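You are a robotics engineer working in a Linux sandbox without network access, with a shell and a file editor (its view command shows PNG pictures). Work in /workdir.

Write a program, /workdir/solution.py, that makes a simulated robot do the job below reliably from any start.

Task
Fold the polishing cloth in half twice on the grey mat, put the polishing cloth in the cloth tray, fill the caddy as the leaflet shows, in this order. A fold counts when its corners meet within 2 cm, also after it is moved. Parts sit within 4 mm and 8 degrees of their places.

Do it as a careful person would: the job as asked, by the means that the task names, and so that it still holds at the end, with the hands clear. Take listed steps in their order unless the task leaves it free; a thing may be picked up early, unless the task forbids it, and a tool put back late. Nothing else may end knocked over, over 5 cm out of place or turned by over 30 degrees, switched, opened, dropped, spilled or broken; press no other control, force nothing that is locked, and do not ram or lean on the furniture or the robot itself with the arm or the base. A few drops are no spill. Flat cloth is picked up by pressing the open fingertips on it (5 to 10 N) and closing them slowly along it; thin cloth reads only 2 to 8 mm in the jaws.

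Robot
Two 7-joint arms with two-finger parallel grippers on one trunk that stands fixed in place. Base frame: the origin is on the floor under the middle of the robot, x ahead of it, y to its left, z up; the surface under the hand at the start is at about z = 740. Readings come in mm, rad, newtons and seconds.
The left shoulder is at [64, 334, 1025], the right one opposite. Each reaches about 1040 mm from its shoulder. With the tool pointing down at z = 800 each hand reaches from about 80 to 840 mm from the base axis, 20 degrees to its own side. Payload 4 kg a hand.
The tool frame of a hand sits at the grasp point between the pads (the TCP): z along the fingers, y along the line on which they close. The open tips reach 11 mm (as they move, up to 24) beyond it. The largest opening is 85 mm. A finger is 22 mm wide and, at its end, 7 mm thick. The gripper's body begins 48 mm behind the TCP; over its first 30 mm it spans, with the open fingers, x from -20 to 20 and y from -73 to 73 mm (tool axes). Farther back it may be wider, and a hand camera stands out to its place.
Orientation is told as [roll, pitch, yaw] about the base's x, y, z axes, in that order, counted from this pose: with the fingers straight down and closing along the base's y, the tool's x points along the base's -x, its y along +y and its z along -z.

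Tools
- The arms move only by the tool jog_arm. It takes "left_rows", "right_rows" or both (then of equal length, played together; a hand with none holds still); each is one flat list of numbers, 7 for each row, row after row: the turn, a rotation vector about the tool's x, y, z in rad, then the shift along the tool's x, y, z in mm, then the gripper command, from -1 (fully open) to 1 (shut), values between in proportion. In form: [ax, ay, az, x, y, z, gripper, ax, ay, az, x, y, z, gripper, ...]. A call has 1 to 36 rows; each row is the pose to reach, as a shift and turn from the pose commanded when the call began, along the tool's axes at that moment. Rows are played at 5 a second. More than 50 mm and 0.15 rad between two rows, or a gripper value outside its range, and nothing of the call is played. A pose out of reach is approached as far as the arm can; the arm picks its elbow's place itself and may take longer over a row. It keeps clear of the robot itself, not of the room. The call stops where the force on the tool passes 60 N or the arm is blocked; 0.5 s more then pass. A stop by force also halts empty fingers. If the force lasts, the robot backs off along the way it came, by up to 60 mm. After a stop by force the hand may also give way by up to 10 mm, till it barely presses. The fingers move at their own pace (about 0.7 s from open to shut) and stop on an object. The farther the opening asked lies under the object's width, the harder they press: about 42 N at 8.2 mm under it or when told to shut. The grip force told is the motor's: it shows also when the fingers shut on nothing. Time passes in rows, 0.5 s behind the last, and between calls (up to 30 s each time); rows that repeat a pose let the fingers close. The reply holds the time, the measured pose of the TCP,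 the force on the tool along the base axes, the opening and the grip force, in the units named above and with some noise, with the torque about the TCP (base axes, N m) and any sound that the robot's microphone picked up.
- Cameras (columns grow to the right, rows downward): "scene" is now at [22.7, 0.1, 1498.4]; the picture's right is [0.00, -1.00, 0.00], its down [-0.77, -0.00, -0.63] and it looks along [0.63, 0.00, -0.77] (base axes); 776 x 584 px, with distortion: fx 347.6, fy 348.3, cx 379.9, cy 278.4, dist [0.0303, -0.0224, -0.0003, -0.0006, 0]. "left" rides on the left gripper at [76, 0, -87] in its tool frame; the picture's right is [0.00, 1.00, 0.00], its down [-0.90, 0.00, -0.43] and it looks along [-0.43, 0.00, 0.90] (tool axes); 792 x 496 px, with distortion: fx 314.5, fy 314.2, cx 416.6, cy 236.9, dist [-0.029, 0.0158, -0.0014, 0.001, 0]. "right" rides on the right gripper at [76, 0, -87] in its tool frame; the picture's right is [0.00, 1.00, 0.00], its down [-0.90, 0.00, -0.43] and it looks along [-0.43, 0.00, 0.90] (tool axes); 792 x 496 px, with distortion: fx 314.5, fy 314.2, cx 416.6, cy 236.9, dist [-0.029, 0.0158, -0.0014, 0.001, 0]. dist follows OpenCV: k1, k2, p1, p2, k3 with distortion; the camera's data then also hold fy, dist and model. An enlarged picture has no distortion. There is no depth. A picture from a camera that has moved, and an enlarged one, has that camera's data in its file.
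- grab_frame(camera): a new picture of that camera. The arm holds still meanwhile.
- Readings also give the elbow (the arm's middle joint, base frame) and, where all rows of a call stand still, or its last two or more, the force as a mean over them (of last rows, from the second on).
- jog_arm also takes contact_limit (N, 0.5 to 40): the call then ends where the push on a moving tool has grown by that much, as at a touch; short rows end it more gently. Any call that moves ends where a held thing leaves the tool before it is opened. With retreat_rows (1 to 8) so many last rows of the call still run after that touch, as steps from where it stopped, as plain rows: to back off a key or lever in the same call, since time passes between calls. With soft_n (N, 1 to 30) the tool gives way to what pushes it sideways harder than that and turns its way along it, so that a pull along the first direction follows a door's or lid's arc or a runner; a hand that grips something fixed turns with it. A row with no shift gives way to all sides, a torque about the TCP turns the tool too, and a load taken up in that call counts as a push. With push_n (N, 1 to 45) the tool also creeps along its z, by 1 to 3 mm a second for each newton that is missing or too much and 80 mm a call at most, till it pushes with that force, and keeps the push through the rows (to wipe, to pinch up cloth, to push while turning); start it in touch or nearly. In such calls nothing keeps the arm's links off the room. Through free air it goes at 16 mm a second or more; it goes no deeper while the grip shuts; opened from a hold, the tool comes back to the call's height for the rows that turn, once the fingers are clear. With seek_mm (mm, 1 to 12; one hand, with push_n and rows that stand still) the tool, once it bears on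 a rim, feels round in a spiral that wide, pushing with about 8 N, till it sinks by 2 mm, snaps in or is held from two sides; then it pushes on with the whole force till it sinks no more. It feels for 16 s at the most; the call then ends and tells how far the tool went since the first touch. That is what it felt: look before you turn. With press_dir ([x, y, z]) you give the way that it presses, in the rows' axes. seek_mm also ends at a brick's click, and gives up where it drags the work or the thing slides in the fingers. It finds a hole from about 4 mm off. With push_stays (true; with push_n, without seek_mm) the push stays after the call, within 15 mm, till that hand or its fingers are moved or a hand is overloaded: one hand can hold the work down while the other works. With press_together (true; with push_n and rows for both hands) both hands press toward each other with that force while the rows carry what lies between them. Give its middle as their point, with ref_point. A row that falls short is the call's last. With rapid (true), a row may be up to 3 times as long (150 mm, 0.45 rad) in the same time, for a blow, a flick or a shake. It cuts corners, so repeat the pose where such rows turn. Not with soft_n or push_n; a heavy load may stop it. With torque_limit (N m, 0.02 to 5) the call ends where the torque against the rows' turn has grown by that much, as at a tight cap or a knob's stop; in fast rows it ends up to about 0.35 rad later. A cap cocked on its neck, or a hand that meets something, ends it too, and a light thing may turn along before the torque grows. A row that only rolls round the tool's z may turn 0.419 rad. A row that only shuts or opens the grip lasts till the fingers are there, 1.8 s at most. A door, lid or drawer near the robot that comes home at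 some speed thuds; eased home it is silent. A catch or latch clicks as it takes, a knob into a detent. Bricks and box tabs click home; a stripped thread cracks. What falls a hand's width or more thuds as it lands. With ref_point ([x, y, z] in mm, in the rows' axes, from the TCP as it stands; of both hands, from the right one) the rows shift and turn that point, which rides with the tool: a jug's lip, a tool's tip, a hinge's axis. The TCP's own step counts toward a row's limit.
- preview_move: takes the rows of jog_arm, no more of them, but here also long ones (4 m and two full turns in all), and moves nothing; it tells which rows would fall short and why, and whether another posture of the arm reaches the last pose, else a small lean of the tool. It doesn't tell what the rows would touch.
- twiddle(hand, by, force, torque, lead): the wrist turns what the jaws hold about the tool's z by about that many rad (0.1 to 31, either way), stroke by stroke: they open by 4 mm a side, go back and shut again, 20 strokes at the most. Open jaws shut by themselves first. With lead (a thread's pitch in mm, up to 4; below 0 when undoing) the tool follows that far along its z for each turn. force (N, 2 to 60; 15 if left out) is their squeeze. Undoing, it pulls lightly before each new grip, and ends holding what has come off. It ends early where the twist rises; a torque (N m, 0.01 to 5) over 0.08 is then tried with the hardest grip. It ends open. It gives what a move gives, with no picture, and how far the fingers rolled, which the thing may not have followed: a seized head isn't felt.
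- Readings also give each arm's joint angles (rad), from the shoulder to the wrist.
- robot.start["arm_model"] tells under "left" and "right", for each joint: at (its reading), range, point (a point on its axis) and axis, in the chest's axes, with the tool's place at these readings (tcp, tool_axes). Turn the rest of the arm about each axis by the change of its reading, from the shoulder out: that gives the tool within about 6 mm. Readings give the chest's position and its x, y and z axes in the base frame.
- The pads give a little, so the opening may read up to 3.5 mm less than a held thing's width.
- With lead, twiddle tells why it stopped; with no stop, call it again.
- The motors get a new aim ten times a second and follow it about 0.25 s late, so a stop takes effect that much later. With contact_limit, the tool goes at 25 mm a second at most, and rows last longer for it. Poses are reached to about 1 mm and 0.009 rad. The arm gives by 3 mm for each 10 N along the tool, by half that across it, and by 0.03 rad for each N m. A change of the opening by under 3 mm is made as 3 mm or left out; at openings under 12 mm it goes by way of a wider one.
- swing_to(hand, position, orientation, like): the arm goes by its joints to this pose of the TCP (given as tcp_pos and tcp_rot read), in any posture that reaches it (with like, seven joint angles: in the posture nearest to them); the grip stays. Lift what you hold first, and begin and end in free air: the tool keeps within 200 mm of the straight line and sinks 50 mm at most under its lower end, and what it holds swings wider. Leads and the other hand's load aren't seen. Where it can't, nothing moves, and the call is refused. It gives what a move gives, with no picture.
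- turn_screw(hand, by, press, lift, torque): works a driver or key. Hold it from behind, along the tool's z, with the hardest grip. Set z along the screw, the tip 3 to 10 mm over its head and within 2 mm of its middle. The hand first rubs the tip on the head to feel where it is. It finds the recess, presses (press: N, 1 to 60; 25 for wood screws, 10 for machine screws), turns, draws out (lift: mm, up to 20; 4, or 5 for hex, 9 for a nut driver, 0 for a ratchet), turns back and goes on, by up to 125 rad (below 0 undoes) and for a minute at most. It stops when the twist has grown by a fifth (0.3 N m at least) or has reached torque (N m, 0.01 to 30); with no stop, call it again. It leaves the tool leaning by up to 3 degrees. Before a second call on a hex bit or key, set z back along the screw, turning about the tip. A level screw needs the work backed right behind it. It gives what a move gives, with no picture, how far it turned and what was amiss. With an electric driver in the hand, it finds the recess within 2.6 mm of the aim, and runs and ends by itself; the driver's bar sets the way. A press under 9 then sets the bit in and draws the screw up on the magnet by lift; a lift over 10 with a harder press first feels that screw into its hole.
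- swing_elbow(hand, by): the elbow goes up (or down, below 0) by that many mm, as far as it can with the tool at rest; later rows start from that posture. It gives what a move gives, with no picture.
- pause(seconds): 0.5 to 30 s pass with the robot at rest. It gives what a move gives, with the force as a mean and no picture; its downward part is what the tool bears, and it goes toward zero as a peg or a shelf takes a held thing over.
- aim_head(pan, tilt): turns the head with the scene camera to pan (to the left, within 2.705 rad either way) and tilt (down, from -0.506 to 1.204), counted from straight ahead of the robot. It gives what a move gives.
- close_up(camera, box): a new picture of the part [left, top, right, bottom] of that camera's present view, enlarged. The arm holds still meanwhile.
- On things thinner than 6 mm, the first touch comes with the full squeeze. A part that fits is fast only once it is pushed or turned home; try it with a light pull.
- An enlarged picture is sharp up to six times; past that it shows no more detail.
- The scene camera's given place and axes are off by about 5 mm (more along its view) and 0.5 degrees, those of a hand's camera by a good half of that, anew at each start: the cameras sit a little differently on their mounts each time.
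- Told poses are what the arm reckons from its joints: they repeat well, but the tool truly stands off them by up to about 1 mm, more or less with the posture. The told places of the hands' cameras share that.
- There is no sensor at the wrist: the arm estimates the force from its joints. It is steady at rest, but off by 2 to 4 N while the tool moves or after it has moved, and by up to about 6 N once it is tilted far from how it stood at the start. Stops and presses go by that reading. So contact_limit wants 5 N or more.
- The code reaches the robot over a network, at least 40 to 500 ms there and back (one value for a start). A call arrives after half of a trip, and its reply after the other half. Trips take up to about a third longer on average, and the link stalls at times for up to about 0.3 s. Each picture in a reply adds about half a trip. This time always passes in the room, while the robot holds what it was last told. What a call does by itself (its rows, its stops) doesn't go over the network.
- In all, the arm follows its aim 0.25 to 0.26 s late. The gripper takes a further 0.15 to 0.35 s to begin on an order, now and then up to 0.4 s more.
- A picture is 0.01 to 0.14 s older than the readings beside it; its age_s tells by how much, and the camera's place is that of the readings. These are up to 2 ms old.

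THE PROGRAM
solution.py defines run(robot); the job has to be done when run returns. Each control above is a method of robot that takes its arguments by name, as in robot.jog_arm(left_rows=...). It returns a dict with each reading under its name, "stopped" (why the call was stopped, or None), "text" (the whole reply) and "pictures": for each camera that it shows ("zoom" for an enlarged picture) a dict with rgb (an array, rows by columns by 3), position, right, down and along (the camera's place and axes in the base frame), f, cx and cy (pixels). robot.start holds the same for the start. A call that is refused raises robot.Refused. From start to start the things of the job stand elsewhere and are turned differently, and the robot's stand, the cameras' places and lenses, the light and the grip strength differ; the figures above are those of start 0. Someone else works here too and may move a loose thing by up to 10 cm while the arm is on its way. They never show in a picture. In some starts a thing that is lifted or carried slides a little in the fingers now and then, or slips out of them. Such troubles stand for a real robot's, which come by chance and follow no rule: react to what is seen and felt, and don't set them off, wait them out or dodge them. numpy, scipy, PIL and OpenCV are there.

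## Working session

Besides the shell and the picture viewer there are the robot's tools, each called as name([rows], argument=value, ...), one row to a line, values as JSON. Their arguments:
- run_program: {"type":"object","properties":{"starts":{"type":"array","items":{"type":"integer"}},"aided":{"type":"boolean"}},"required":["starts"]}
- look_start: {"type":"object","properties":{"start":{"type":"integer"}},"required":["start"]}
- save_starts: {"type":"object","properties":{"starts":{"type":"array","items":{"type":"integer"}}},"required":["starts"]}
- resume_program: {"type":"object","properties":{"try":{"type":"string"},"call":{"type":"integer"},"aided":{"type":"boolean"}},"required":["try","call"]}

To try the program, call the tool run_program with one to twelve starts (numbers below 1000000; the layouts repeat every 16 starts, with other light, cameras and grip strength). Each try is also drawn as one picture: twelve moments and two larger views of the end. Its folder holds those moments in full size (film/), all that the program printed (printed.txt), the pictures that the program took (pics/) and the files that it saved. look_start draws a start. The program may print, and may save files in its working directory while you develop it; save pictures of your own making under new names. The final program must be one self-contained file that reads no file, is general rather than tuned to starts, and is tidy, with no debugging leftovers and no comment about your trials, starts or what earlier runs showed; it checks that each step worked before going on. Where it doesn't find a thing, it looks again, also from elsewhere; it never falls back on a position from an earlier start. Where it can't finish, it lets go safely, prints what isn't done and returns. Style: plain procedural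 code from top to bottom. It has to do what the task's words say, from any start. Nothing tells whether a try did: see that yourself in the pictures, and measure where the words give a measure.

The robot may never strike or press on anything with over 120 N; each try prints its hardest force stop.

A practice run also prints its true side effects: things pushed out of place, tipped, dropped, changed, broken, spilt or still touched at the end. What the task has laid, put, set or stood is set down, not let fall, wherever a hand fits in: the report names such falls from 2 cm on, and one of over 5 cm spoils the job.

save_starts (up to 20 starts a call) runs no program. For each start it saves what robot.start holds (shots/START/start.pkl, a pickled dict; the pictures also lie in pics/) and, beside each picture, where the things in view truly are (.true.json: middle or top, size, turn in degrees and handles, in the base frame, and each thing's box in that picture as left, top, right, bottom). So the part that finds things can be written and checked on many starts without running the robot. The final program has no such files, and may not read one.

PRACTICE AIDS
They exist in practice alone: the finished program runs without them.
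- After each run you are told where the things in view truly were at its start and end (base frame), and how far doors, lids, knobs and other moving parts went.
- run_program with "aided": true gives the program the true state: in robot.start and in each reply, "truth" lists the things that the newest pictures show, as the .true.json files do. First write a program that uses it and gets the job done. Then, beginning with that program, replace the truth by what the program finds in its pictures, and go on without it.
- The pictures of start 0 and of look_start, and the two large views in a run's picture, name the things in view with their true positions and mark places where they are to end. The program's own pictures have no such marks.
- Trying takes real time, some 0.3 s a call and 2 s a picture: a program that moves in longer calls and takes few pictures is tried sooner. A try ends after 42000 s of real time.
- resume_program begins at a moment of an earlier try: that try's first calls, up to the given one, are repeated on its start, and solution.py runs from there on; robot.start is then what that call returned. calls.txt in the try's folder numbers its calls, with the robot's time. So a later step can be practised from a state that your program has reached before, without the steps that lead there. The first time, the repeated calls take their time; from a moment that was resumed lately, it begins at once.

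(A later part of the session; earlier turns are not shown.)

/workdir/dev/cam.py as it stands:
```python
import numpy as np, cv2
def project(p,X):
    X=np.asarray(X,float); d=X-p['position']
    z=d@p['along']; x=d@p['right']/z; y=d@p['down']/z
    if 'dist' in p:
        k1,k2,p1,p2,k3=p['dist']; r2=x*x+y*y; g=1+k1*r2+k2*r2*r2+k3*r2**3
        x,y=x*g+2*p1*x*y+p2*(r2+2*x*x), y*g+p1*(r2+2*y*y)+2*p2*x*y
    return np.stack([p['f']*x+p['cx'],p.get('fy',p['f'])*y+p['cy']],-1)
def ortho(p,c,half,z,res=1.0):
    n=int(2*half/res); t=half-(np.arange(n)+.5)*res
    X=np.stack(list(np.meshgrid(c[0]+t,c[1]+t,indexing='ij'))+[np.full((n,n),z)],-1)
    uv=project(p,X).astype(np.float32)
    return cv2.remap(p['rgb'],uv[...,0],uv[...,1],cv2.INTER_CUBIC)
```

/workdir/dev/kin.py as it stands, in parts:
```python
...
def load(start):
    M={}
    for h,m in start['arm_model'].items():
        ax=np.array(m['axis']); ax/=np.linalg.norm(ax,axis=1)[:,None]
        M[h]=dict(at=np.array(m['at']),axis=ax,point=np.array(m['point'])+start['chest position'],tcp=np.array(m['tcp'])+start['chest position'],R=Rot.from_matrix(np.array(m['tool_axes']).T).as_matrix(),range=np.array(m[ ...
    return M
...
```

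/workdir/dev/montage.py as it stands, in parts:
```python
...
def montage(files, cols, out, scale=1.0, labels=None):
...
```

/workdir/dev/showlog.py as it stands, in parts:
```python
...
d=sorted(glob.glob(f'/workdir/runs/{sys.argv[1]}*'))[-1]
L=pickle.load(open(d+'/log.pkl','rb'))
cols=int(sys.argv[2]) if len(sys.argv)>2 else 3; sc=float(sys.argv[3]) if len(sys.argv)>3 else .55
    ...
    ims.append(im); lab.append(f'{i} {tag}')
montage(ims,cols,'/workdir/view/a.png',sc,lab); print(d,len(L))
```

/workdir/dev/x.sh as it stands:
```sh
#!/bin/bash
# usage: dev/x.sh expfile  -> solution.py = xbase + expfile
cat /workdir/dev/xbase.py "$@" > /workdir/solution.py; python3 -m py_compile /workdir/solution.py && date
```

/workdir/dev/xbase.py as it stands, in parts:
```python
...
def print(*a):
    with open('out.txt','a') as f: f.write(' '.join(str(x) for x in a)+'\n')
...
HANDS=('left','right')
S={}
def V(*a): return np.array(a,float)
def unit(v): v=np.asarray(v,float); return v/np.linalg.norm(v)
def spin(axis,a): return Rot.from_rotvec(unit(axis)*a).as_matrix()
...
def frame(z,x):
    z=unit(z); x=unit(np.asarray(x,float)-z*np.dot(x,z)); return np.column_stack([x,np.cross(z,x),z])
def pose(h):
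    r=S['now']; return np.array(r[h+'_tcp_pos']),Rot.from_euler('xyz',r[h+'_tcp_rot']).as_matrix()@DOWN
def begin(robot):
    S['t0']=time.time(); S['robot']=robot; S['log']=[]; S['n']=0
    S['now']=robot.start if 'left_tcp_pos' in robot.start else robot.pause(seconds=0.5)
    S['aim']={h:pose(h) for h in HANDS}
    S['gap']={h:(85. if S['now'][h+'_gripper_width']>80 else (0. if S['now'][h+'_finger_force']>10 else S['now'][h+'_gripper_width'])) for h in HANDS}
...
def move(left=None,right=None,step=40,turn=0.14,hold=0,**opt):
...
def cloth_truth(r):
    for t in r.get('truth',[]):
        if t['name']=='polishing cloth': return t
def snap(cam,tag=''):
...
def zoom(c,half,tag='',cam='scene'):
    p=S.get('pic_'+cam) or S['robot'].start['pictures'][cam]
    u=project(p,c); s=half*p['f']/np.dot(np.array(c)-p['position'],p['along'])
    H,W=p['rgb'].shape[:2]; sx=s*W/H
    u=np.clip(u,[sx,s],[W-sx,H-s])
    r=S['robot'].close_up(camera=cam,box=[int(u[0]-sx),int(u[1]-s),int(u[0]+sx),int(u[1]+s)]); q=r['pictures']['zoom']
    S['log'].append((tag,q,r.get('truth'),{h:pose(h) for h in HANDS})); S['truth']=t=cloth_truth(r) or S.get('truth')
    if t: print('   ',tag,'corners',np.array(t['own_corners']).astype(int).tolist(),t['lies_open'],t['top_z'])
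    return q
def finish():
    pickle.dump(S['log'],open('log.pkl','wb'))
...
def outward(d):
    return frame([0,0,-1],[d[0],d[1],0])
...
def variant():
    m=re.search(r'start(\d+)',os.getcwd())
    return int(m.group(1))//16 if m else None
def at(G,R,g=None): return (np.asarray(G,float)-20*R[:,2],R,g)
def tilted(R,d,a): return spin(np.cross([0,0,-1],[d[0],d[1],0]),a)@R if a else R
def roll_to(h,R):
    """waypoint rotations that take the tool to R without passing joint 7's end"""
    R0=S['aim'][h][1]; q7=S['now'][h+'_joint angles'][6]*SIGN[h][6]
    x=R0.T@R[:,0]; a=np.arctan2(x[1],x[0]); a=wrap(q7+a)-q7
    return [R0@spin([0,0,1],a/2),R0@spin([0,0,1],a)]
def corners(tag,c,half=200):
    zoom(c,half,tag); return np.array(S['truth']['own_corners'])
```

```bash
cd /workdir && cut -c1-230 runs/005_start5/out.txt; for i in 21 37 53 69 85; do echo == $i; grep -E "corners|reach|STOP" runs/005_start$i/out.txt | cut -c1-130; done
```

```text
{'o': 8, 'g': 28, 'n': 4, 'o2': 12, 'g2': 50, 'o3': 18, 'g3': 64, 't': 0}
[7.2 11] move | l p[559.7, 130.2, 949.7] F[-0.9, -1.1, -0.7] w85.2 g0.0 e[262, 165, 1355] | r p[499.9, -119.7, 950.3] F[0.0, -1.2, 1.0] w85.2 g0.1 e[218, -179, 1384] 
[9.5 17] move | l p[623.0, 112.0, 765.4] F[-2.3, 0.6, 3.6] w28.7 g1.3 e[358, 127, 1242] | r p[520.0, -15.5, 765.3] F[-1.3, -1.9, 5.8] w28.1 g0.0 e[291, -87, 1280] 
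[17.9 71] move | l p[623.5, 112.2, 765.9] F[-0.1, 0.1, 4.0] w0.0 g10.2 e[357, 127, 1242] | r p[519.4, -16.9, 765.3] F[-0.1, -0.5, 1.3] w0.0 g14.3 e[289, -84, 1278] 
[22.0 90] move | l p[555.7, 115.7, 919.3] F[3.1, -1.0, -1.5] w0.0 g10.2 e[220, 151, 1371] | r p[555.6, -84.7, 920.2] F[0.0, 0.8, -0.1] w0.0 g14.4 e[253, -213, 1380] 
[23.7 93] move | l p[472.8, 140.5, 1089.5] F[-0.1, -1.9, -0.4] w0.0 g10.4 e[85, 267, 1440] | r p[472.7, -110.2, 1089.6] F[0.0, 0.0, -0.8] w0.0 g14.2 e[115, -291, 1440] 
[25.3 98] move | l p[413.7, 155.9, 1089.3] F[0.0, -0.6, -2.7] w0.0 g10.2 e[65, 346, 1445] | r p[413.0, -126.3, 1089.1] F[0.0, 0.3, 0.5] w0.0 g14.8 e[73, -326, 1445] 
    hang corners [[704, 17, 749], [672, -60, 741], [507, -24, 743], [628, 122, 741]] 0.25 792.0
[29.7 111] move | l p[720.2, 155.3, 792.1] F[1.0, -2.9, -2.5] w0.0 g9.9 e[351, 175, 1286] | r p[721.2, -125.2, 792.5] F[-1.4, -0.8, 0.4] w0.0 g14.4 e[365, -206, 1286] 
    laid corners [[704, 17, 749], [672, -60, 741], [507, -24, 743], [628, 122, 741]] 0.25 792.0
[32.7 120] move | l p[709.3, 119.2, 773.5] F[0.2, -2.8, -1.0] w0.0 g9.9 e[420, 184, 1187] | r p[677.4, -161.7, 773.7] F[-0.5, 0.2, 0.7] w0.0 g14.7 e[424, -276, 1230] 
    fold1 held corners [[704, 17, 749], [672, -60, 741], [507, -24, 743], [628, 122, 741]] 0.25 792.0
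[34.9 125] move | l p[709.2, 119.2, 773.2] F[0.2, -2.6, -1.0] w20.1 g0.0 e[420, 184, 1187] | r p[677.3, -161.4, 773.7] F[-0.3, 0.1, 0.7] w20.1 g0.0 e[423, -276, 1230] 
[36.0 128] move | l p[708.9, 119.6, 823.3] F[-0.7, -1.6, -0.4] w20.1 g0.1 e[411, 188, 1208] | r p[676.9, -161.2, 824.4] F[-0.1, -0.8, 0.7] w20.1 g0.1 e[410, -279, 1253] 
[39.6 134] move | l p[449.6, 200.6, 930.1] F[-0.3, -0.6, -1.2] w20.1 g0.0 e[208, 297, 1417] | r p[580.0, -199.8, 930.8] F[0.4, 1.3, -0.2] w20.1 g0.1 e[294, -245, 1364] 
    fold1 corners [[704, 17, 749], [672, -60, 741], [507, -24, 743], [628, 122, 741]] 0.25 792.0
[47.4 151] move | l p[575.1, -20.9, 848.7] F[0.5, -3.0, -0.1] w20.1 g0.1 e[390, 210, 1257] | r p[712.5, -45.8, 846.1] F[-0.5, 1.4, 0.3] w20.1 g0.0 e[451, -215, 1130] STOP stopped in row 18 (left hand): the arm was blocked (arm nea
[48.8 155] move | l p[586.0, -27.7, 824.4] F[-0.9, -0.7, 0.6] w50.0 g0.0 e[400, 204, 1238] | r p[717.7, -43.6, 833.9] F[0.0, -0.8, 1.4] w50.0 g0.1 e[452, -208, 1119] ['right hand out of reach, approached as far as the arm can: row
[52.0 168] move | l p[592.0, -29.8, 792.9] F[-1.1, -1.4, 1.0] w38.1 g0.1 e[464, 257, 1116] | r p[720.9, -40.3, 808.8] F[-0.1, -0.4, 0.6] w38.1 g0.0 e[454, -205, 1105] ['right hand out of reach, approached as far as the arm can: ro
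[54.0 184] move | l p[598.3, -23.2, 810.5] F[-0.2, -2.1, -0.2] w0.0 g17.5 e[464, 267, 1126] | r p[721.9, -38.5, 810.6] F[-0.4, -0.6, 0.4] w0.0 g17.9 e[452, -198, 1101] ['right hand out of reach, approached as far as the arm can: r
    fold2 held corners [[704, 17, 749], [672, -60, 741], [506, -24, 742], [628, 122, 741]] 0.25 792.0
[56.0 189] move | l p[598.3, -23.2, 810.5] F[-0.1, -2.1, -0.1] w20.1 g0.1 e[464, 267, 1126] | r p[721.9, -38.5, 810.9] F[-0.5, -0.6, 0.4] w20.1 g0.1 e[452, -198, 1101] ['stops so far: 1']
[58.1 195] move | l p[598.2, -22.1, 860.5] F[-0.8, -2.0, -2.1] w20.1 g0.1 e[455, 264, 1155] | r p[720.7, -37.3, 844.7] F[-1.6, 1.0, 0.6] w20.1 g0.0 e[445, -179, 1101] ['right hand out of reach, approached as far as the arm can: ro
[61.3 202] move | l p[429.9, 260.0, 900.2] F[-0.1, -1.8, 0.0] w20.1 g0.0 e[331, 557, 1254] | r p[580.7, -101.6, 898.9] F[-0.2, 0.5, 0.9] w20.1 g0.0 e[455, -387, 1159] ['stops so far: 1']
    fold2 corners [[704, 17, 749], [672, -60, 741], [506, -24, 742], [628, 122, 741]] 0.25 792.0
== 21
[18.5 82] move | l p[608.6, 109.6, 797.5] F[0.8, -0.4, 0.5] w0.0 g9.5 e[326, 112, 1268] | r p[530.0, -32.5, 797.7] F[-0.3, 0.0, 0.
    hang corners [[704, 17, 749], [672, -60, 741], [513, -23, 754], [628, 122, 741]] 0.24 793.0
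    laid corners [[704, 17, 749], [672, -60, 741], [513, -23, 754], [628, 122, 741]] 0.24 793.0
    fold1 held corners [[704, 17, 749], [672, -60, 741], [513, -23, 754], [628, 122, 741]] 0.24 793.0
    fold1 corners [[704, 17, 749], [672, -60, 741], [513, -23, 754], [628, 122, 741]] 0.24 793.0
[42.2 137] move | l p[450.5, 200.0, 930.0] F[0.9, -1.2, -0.6] w20.0 g0.1 e[211, 298, 1416] | r p[578.5, -192.5, 936.5] F[0.4, -0.7
[46.2 147] move | l p[590.6, -7.7, 810.9] F[1.6, -1.4, 0.4] w36.0 g0.1 e[405, 215, 1238] | r p[711.5, -42.3, 811.3] F[0.3, 0.3, -2
[47.5 156] move | l p[597.6, -16.1, 791.7] F[1.3, -0.2, 1.3] w26.8 g0.1 e[411, 206, 1221] | r p[718.9, -36.9, 788.1] F[-0.7, 0.1, 
[50.6 183] move | l p[614.7, 0.1, 844.9] F[0.7, 0.3, -0.8] w0.0 g14.8 e[451, 286, 1174] | r p[729.8, -23.8, 828.5] F[0.4, -0.2, -0
    fold2 held corners [[704, 16, 749], [673, -60, 742], [513, -23, 755], [628, 122, 741]] 0.24 793.0
[53.7 192] move | l p[613.9, 4.2, 893.0] F[1.3, -0.2, 0.9] w20.0 g0.1 e[441, 284, 1198] | r p[727.7, -24.6, 852.9] F[1.0, -0.1, -1
    fold2 corners [[704, 16, 749], [673, -60, 742], [513, -23, 755], [628, 122, 741]] 0.24 793.0
== 37
    hang corners [[449, 177, 824], [419, -95, 807], [418, -136, 1075], [418, 159, 1074]] 0.16 1086.0
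    laid corners [[515, 184, 741], [498, -128, 743], [728, -136, 780], [728, 160, 779]] 0.74 792.0
    fold1 held corners [[515, 184, 741], [497, -127, 744], [504, -123, 758], [522, 172, 757]] 0.44 776.0
    fold1 corners [[514, 184, 741], [497, -127, 744], [494, -121, 747], [530, 169, 756]] 0.45 775.0
[38.7 230] move | l p[487.1, -86.2, 855.0] F[-2.5, -0.3, -2.1] w20.0 g0.0 e[389, 199, 1252] | r p[628.7, -122.1, 849.8] F[-0.8, -1
[48.5 314] move | l p[529.8, 173.5, 777.7] F[0.0, -2.2, -3.6] w2.2 g3.3 e[395, 503, 1212] | r p[655.1, 163.8, 773.6] F[-0.7, 0.1, 
    fold2 held corners [[510, 181, 741], [622, 19, 746], [532, 171, 764], [528, 165, 750]] 0.23 780.0
    fold2 corners [[510, 181, 741], [623, 19, 746], [520, 180, 769], [510, 155, 746]] 0.24 777.0
== 53
    hang corners [[475, 153, 825], [423, -123, 808], [421, -135, 1070], [429, 153, 1050]] 0.17 1080.0
    laid corners [[536, 158, 741], [489, -123, 743], [731, -135, 774], [742, 153, 756]] 0.69 785.0
    fold1 held corners [[533, 155, 741], [488, -124, 741], [501, -132, 752], [553, 157, 741]] 0.4 776.0
    fold1 corners [[534, 157, 741], [486, -124, 742], [491, -137, 746], [557, 153, 741]] 0.4 787.0
    fold2 held corners [[525, 153, 741], [549, 140, 753], [547, 147, 782], [552, 148, 741]] 0.17 789.0
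    fold2 corners [[525, 153, 741], [547, 150, 773], [544, 177, 769], [550, 151, 741]] 0.19 794.0
== 69
    hang corners [[447, 185, 794], [430, -120, 773], [425, -136, 1060], [417, 158, 1079]] 0.12 1079.0
    laid corners [[471, 188, 741], [462, -126, 744], [737, -135, 767], [725, 159, 783]] 0.86 783.0
    fold1 held corners [[471, 188, 741], [462, -126, 744], [477, -119, 746], [472, 174, 762]] 0.49 766.0
    fold1 corners [[471, 188, 741], [462, -126, 744], [463, -115, 745], [475, 186, 749]] 0.5 759.0
    fold2 held corners [[472, 176, 741], [550, 67, 769], [486, 182, 773], [474, 175, 743]] 0.22 773.0
    fold2 corners [[472, 176, 741], [552, 66, 763], [483, 158, 765], [473, 174, 743]] 0.24 767.0
== 85
    hang corners [[461, 158, 806], [400, -101, 815], [422, -131, 1064], [417, 165, 1073]] 0.13 1084.0
    laid corners [[492, 170, 741], [506, -144, 744], [732, -130, 770], [727, 165, 782]] 0.79 791.0
    fold1 held corners [[492, 170, 741], [506, -144, 744], [516, -134, 746], [502, 167, 757]] 0.45 772.0
    fold1 corners [[492, 170, 741], [506, -144, 744], [519, -135, 743], [483, 157, 741]] 0.46 775.0
[37.4 207] move | l p[509.1, -106.3, 848.7] F[0.7, -0.9, 2.6] w20.5 g0.1 e[360, 151, 1259] | r p[648.3, -131.6, 841.2] F[0.9, 0.0,
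    fold2 held corners [[490, 168, 741], [478, -92, 741], [484, 149, 759], [469, 144, 741]] 0.32 784.0
    fold2 corners [[490, 169, 741], [478, -92, 741], [484, 139, 767], [469, 144, 741]] 0.33 782.0
```

```bash
cd /workdir && cat > dev/rows.py <<'EOF'
import sys,glob,pickle,numpy as np,cv2
sys.path.insert(0,'/workdir/dev')
from cam import project; from montage import montage
# rows.py RUN starts(comma) scale sel
ims=[];lab=[];sel=eval(sys.argv[4])
for st in sys.argv[2].split(','):
    L=pickle.load(open(glob.glob(f'/workdir/runs/{sys.argv[1]}_start{st}*')[0]+'/log.pkl','rb'))
    for i in sel:
        if i>=len(L): ims.append(np.zeros((10,10,3),np.uint8)); lab.append(''); continue
        tag,p,T=L[i][:3]; im=p['rgb'][...,::-1].copy()
        for t in T or []:
            if t['name']=='polishing cloth':
                for k,u in enumerate(project(p,t['own_corners']).astype(int)):
                    cv2.circle(im,tuple(u.tolist()),4,(255,0,0),-1); cv2.putText(im,str(k),tuple(u.tolist()),0,.8,(0,0,255),2)
        ims.append(im); lab.append(f'{st}: {i} {tag}')
montage(ims,int(sys.argv[5]) if len(sys.argv)>5 else len(sel),'/workdir/view/a.png',float(sys.argv[3]),lab)
EOF
python3 dev/rows.py 005 69,37,53,85 .4 "[2,3,5,6,9]"; for i in 37 53 69 85; do sed -n 4,5p runs/005_start$i/out.txt | cut -c1-190;  tail -2 runs/005_start$i/out.txt | head -1| cut -c1-12; done
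```

```text
[11.0 37] move | l p[622.9, 107.9, 765.4] F[-2.0, -0.5, 2.4] w3.3 g2.6 e[361, 138, 1248] | r p[524.5, -16.6, 765.8] F[-1.2, 0.2, 3.1] w2.2 g21.1 e[317, -125, 1287] 
[14.9 65] move | l p[555.4, 115.2, 920.0] F[-0.5, 0.6, -2.3] w1.9 g20.6 e[224, 163, 1374] | r p[556.3, -85.6, 919.2] F[-0.2, -1.0, 0.1] w2.2 g21.3 e[277, -254, 1377] 
[54.4 354] m
[17.1 82] move | l p[622.5, 103.5, 765.7] F[-0.2, -1.4, 3.9] w1.9 g21.2 e[362, 138, 1246] | r p[530.3, -15.9, 769.0] F[0.4, 0.0, 10.3] w2.3 g10.0 e[315, -121, 1286] 
[20.6 119] move | l p[555.9, 114.7, 919.8] F[0.4, -0.8, -1.0] w1.9 g20.9 e[225, 166, 1376] | r p[554.4, -86.1, 915.1] F[-2.1, 0.0, 0.2] w2.3 g9.7 e[275, -243, 1376] 
[65.1 488] m
[17.3 87] move | l p[621.8, 112.4, 765.4] F[-1.1, -0.2, 2.7] w2.0 g5.7 e[344, 87, 1219] | r p[519.8, -15.0, 768.6] F[-1.8, -2.1, 10.0] w6.5 g16.4 e[319, -131, 1291] 
[20.9 129] move | l p[555.3, 115.8, 920.0] F[0.1, -0.3, -1.2] w2.0 g5.7 e[207, 101, 1346] | r p[556.1, -86.3, 915.2] F[-1.1, -2.4, 2.4] w2.9 g5.9 e[283, -256, 1374] 
[63.0 502] m
[10.8 31] move | l p[622.1, 107.9, 765.3] F[-0.8, -0.2, 6.0] w2.4 g26.6 e[353, 114, 1235] | r p[524.0, -14.3, 768.3] F[-1.5, 2.3, 6.5] w2.7 g26.7 e[324, -136, 1289] 
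[14.3 61] move | l p[555.3, 115.5, 920.0] F[1.2, 0.8, 2.7] w2.4 g26.5 e[215, 137, 1365] | r p[555.1, -87.4, 915.7] F[1.5, 0.3, -0.5] w2.7 g27.1 e[280, -255, 1375] 
[52.5 312] m
```

View /workdir/view/a.png

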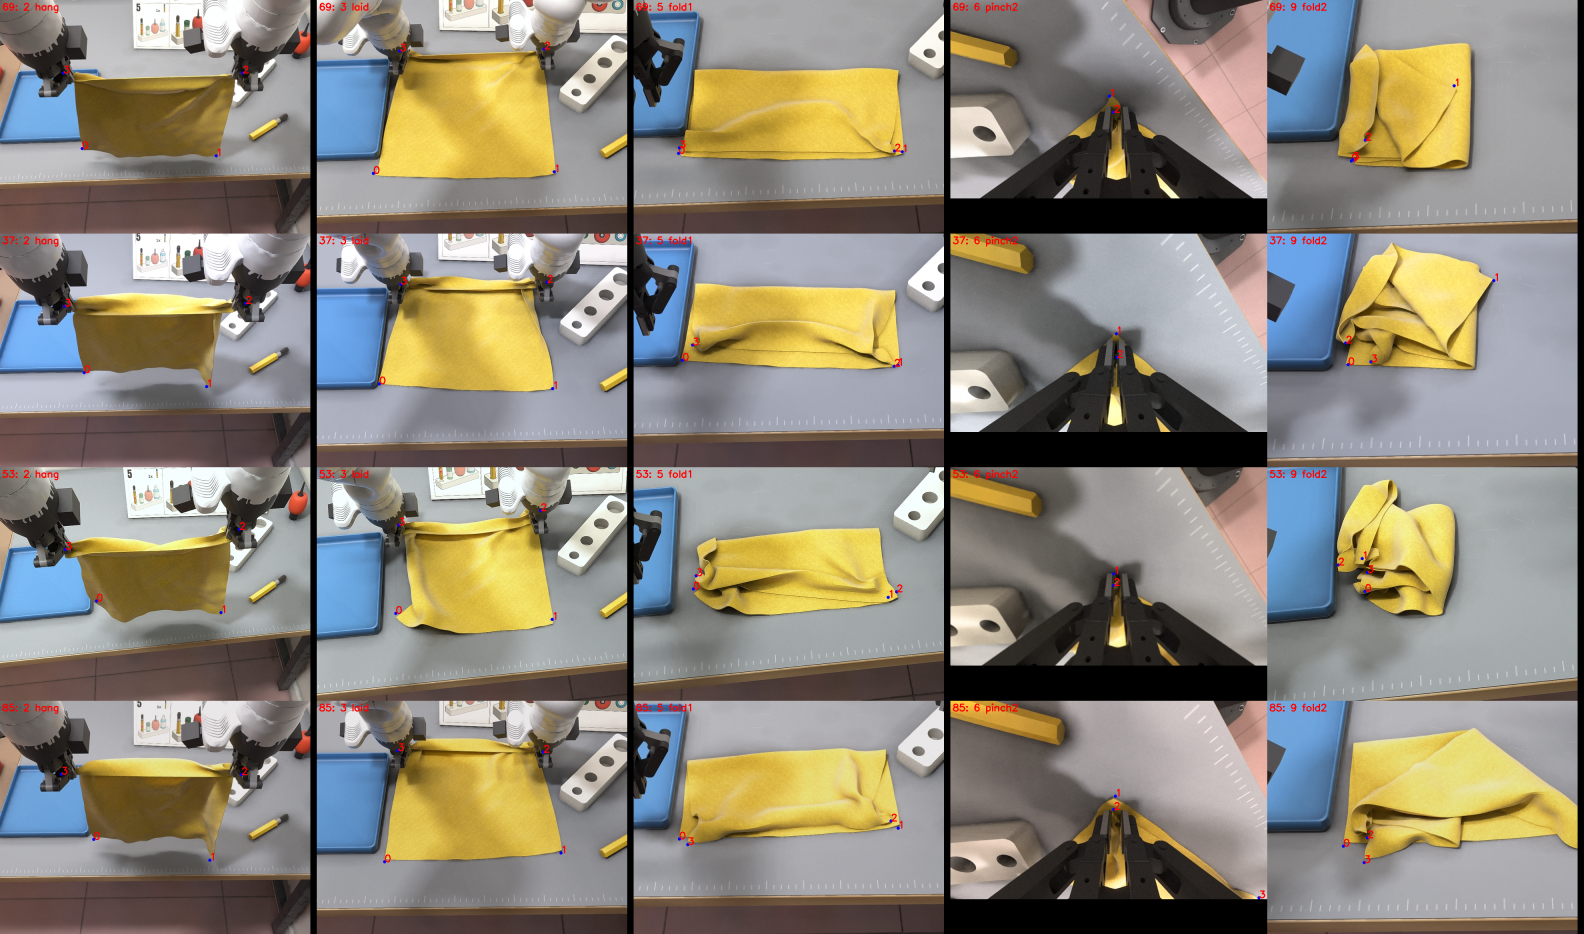

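```bash
cd /workdir
cat >> dev/xbase.py <<'EOF'
def tip_len(w): return 24-57.15+np.sqrt(57.15**2-(w/2-6.2)**2)
def G(h): return pose(h)[0]+20*pose(h)[1][:,2]
def hzoom(h,tag):
    r=S['robot'].close_up(camera=h,box=[287,150,547,313]); q=r['pictures']['zoom']
    S['log'].append((tag,q,r.get('truth'),{h:pose(h) for h in HANDS})); S['truth']=cloth_truth(r) or S.get('truth')
def touch(spots):
    move(**{h:[(V(*p,790),None,50),(V(*p,765),),(V(*p,758.5),)] for h,p in spots.items()},hold=2)
    S['floor']={h:pose(h)[0][2]-tip_len(50) for h in spots}; print('floor',S['floor'])
    move(**{h:(V(*p,880),) for h,p in spots.items()})
def grip_rows(h,c,u,xdir,g,tilt=0,sweep=0,n=1,press=1.5,rest=0):
    """c: where the fingers meet; u: closing axis (outer->inner finger)"""
    R=frame([0,0,-1],np.cross(u,[0,0,1])*np.sign(np.dot(np.cross(u,[0,0,1]),xdir)))
    R=spin(np.cross([0,0,-1],u),tilt)@R if tilt else R
    def P(w,dz=0):
        m=V(c[0],c[1],S['floor'][h]+rest-press+dz+(w/2+7)*np.sin(tilt))-u*sweep*w/2
        return (m-R[:,2]*tip_len(w),R,w)
    return [P(g,50),P(g,8),P(g)],[P(w) for w in np.linspace(g,0,n+1)[1:]]
def grip(rows,pics=None):
    move(**{h:r[0] for h,r in rows.items()},hold=1)
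    if pics:
        for h in rows: hzoom(h,pics+' open')
    move(**{h:r[1] for h,r in rows.items()},hold=3)
    if pics:
        for h in rows: hzoom(h,pics+' shut')
def release(hs=HANDS,gap=24,back=50):
    move(**{h:(None,None,gap) for h in hs},hold=1)
    move(**{h:(pose(h)[0]-back*pose(h)[1][:,2],) for h in hs})
def fold_path(a,b,Rs,H=110):
    fr=[(.15,.45),(.35,.9),(.5,1),(.7,.85),(.88,.4),(1,0)]
    return [at((a+(b-a)*f)*[1,1,0]+[0,0,b[2]+H*h],Rs(f)) for f,h in fr]
def first_fold(robot,o=9,g=46,slack=5,t=.4,yaw=.78,yc=0,x0=405):
    K=np.array(cloth_truth(robot.start)['own_corners'])
    dl,dr=V(0,-1,0),unit([1,-.15,0]); RL,RR=outward(-dl),outward(dr)
    a,b=roll_to('left',RL),roll_to('right',RR)
    move(left=[(V(440,150,1000),a[0]),(V(450,170,880),a[1])],right=[(V(480,-250,1000),b[0]),(V(450,-100,880),b[1])],turn=.149)
    touch({'left':(450,170),'right':(450,-100)})
    up=V(0,0,1)
    grip({'left':grip_rows('left',K[3]+o*dl,np.cross(up,dl),-dl,g,rest=1),'right':grip_rows('right',K[2]+o*dr,np.cross(up,dr),dr,g,rest=1)})
    w=157.5-.7*o-slack
    R=lambda t:(tilted(outward([-np.sin(yaw),np.cos(yaw)]),[1,0],t),tilted(outward([np.sin(yaw),np.cos(yaw)]),[1,0],t))
    def both(pts,**kw):
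        move(left=[at([x,yc+w,z],R(t)[0]) for x,z,w,t in pts],right=[at([x,yc-w,z],R(t)[1]) for x,z,w,t in pts],**kw)
    both([(560,900,100,.2),(480,1080,130,.3),(x0-10,1080,w,.3)],hold=1)
    corners('hang',[x0,yc,930],230)
    both([(x0,1045,w,.35),(x0+90,960,w,.4),(x0+220,850,w,.45),(x0+320,780,w,.5)],step=30)
    K=corners('laid',[x0+150,yc,750],220)
    e=.7*o; yc=(K[0,1]+K[1,1])/2
    move(left=fold_path(G('left'),V(K[0,0]+e,yc+w,752),lambda f:R(.5+(t-.5)*f)[0]),right=fold_path(G('right'),V(K[1,0]+e,yc-w,752),lambda f:R(.5+(t-.5)*f)[1]),step=30,hold=1)
    release()
    move(left=(V(x0+60,260,900),),right=(V(x0+60,-260,900),))
    return corners('fold1',[x0+110,yc,750],170)
EOF
python3 - <<'EOF'
s=open('/workdir/dev/xbase.py').read()
s=s.replace("R=lambda t:(tilted(outward([-np.sin(yaw),np.cos(yaw)]),[1,0],t)","R=lambda t:(tilted(outward([-np.sin(yl),np.cos(yl)]),[1,0],t)").replace("    w=157.5-.7*o-slack\n","    w=157.5-.7*o-slack; yl=min(yaw,.25)\n")
open('/workdir/dev/xbase.py','w').write(s)
EOF
cat > dev/e4.py <<'EOF'
VAR=[('straddle',16,64,0,0),('straddle',22,76,0,0),('straddle',28,85,0,0),('deep',35,50,0,0),
     ('diag',25,48,5,1),('diag',35,58,5,1),('diag',45,68,4,1),
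     ('edge',15,38,7,1),('edge',25,48,5,1),('edge',35,58,5,1),('edge',25,48,12,1),('edge',30,60,4,0)]
def run(robot):
    begin(robot); k=variant()
    try: chain(robot,k)
    finally: finish()
def chain(robot,k):
    kind,a,g,tilt,sweep=VAR[k]; F=dict(slack=(2,6,10)[k%3],t=(.1,.6)[(k//3)%2],yaw=(0,.78)[k//6]); print(VAR[k],F)
    K=first_fold(robot,**F)
    rows={}
    for h,s,pair in (('left',-1,K[[0,3]]),('right',1,K[[1,2]])):
        m=pair.mean(0); d=unit([1,s,0])
        if kind in('straddle','deep'): c,u,xd=m+a*d,np.cross([0,0,1],d),d
        elif kind=='diag': c,u,xd=m+a*d,d,V(1,-s,0)
        else: c,u,xd=m+[14,s*(a if sweep else a-g/2+8),0],V(0,s,0),V(1,0,0)
        rows[h]=grip_rows(h,c,u,xd,g,np.radians(tilt),sweep,n=int(np.ceil(g/10)),press=3 if kind=='deep' else 1.5,rest=4 if kind=='deep' else 0)
    pre={h:[(pose(h)[0],roll_to(h,rows[h][0][0][1])[0]),(rows[h][0][0][0]+[0,0,30],rows[h][0][0][1])] for h in HANDS}
    move(**pre,turn=.149)
    grip(rows,'p')
    A={h:S['aim'][h][0] for h in HANDS}
    move(left=(A['left']+[0,-40,80],),right=(A['right']+[0,40,80],),step=25,hold=1)
    K=corners('lifted',[520,0,780],190)
    move(left=(A['left']+[0,0,6],),right=(A['right']+[0,0,6],),step=25)
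    release(gap=30)
    move(left=(V(470,260,900),),right=(V(470,-260,900),))
    corners('back',[520,0,750],170)
EOF
dev/x.sh dev/e4.py
```

```text
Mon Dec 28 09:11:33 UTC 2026
```

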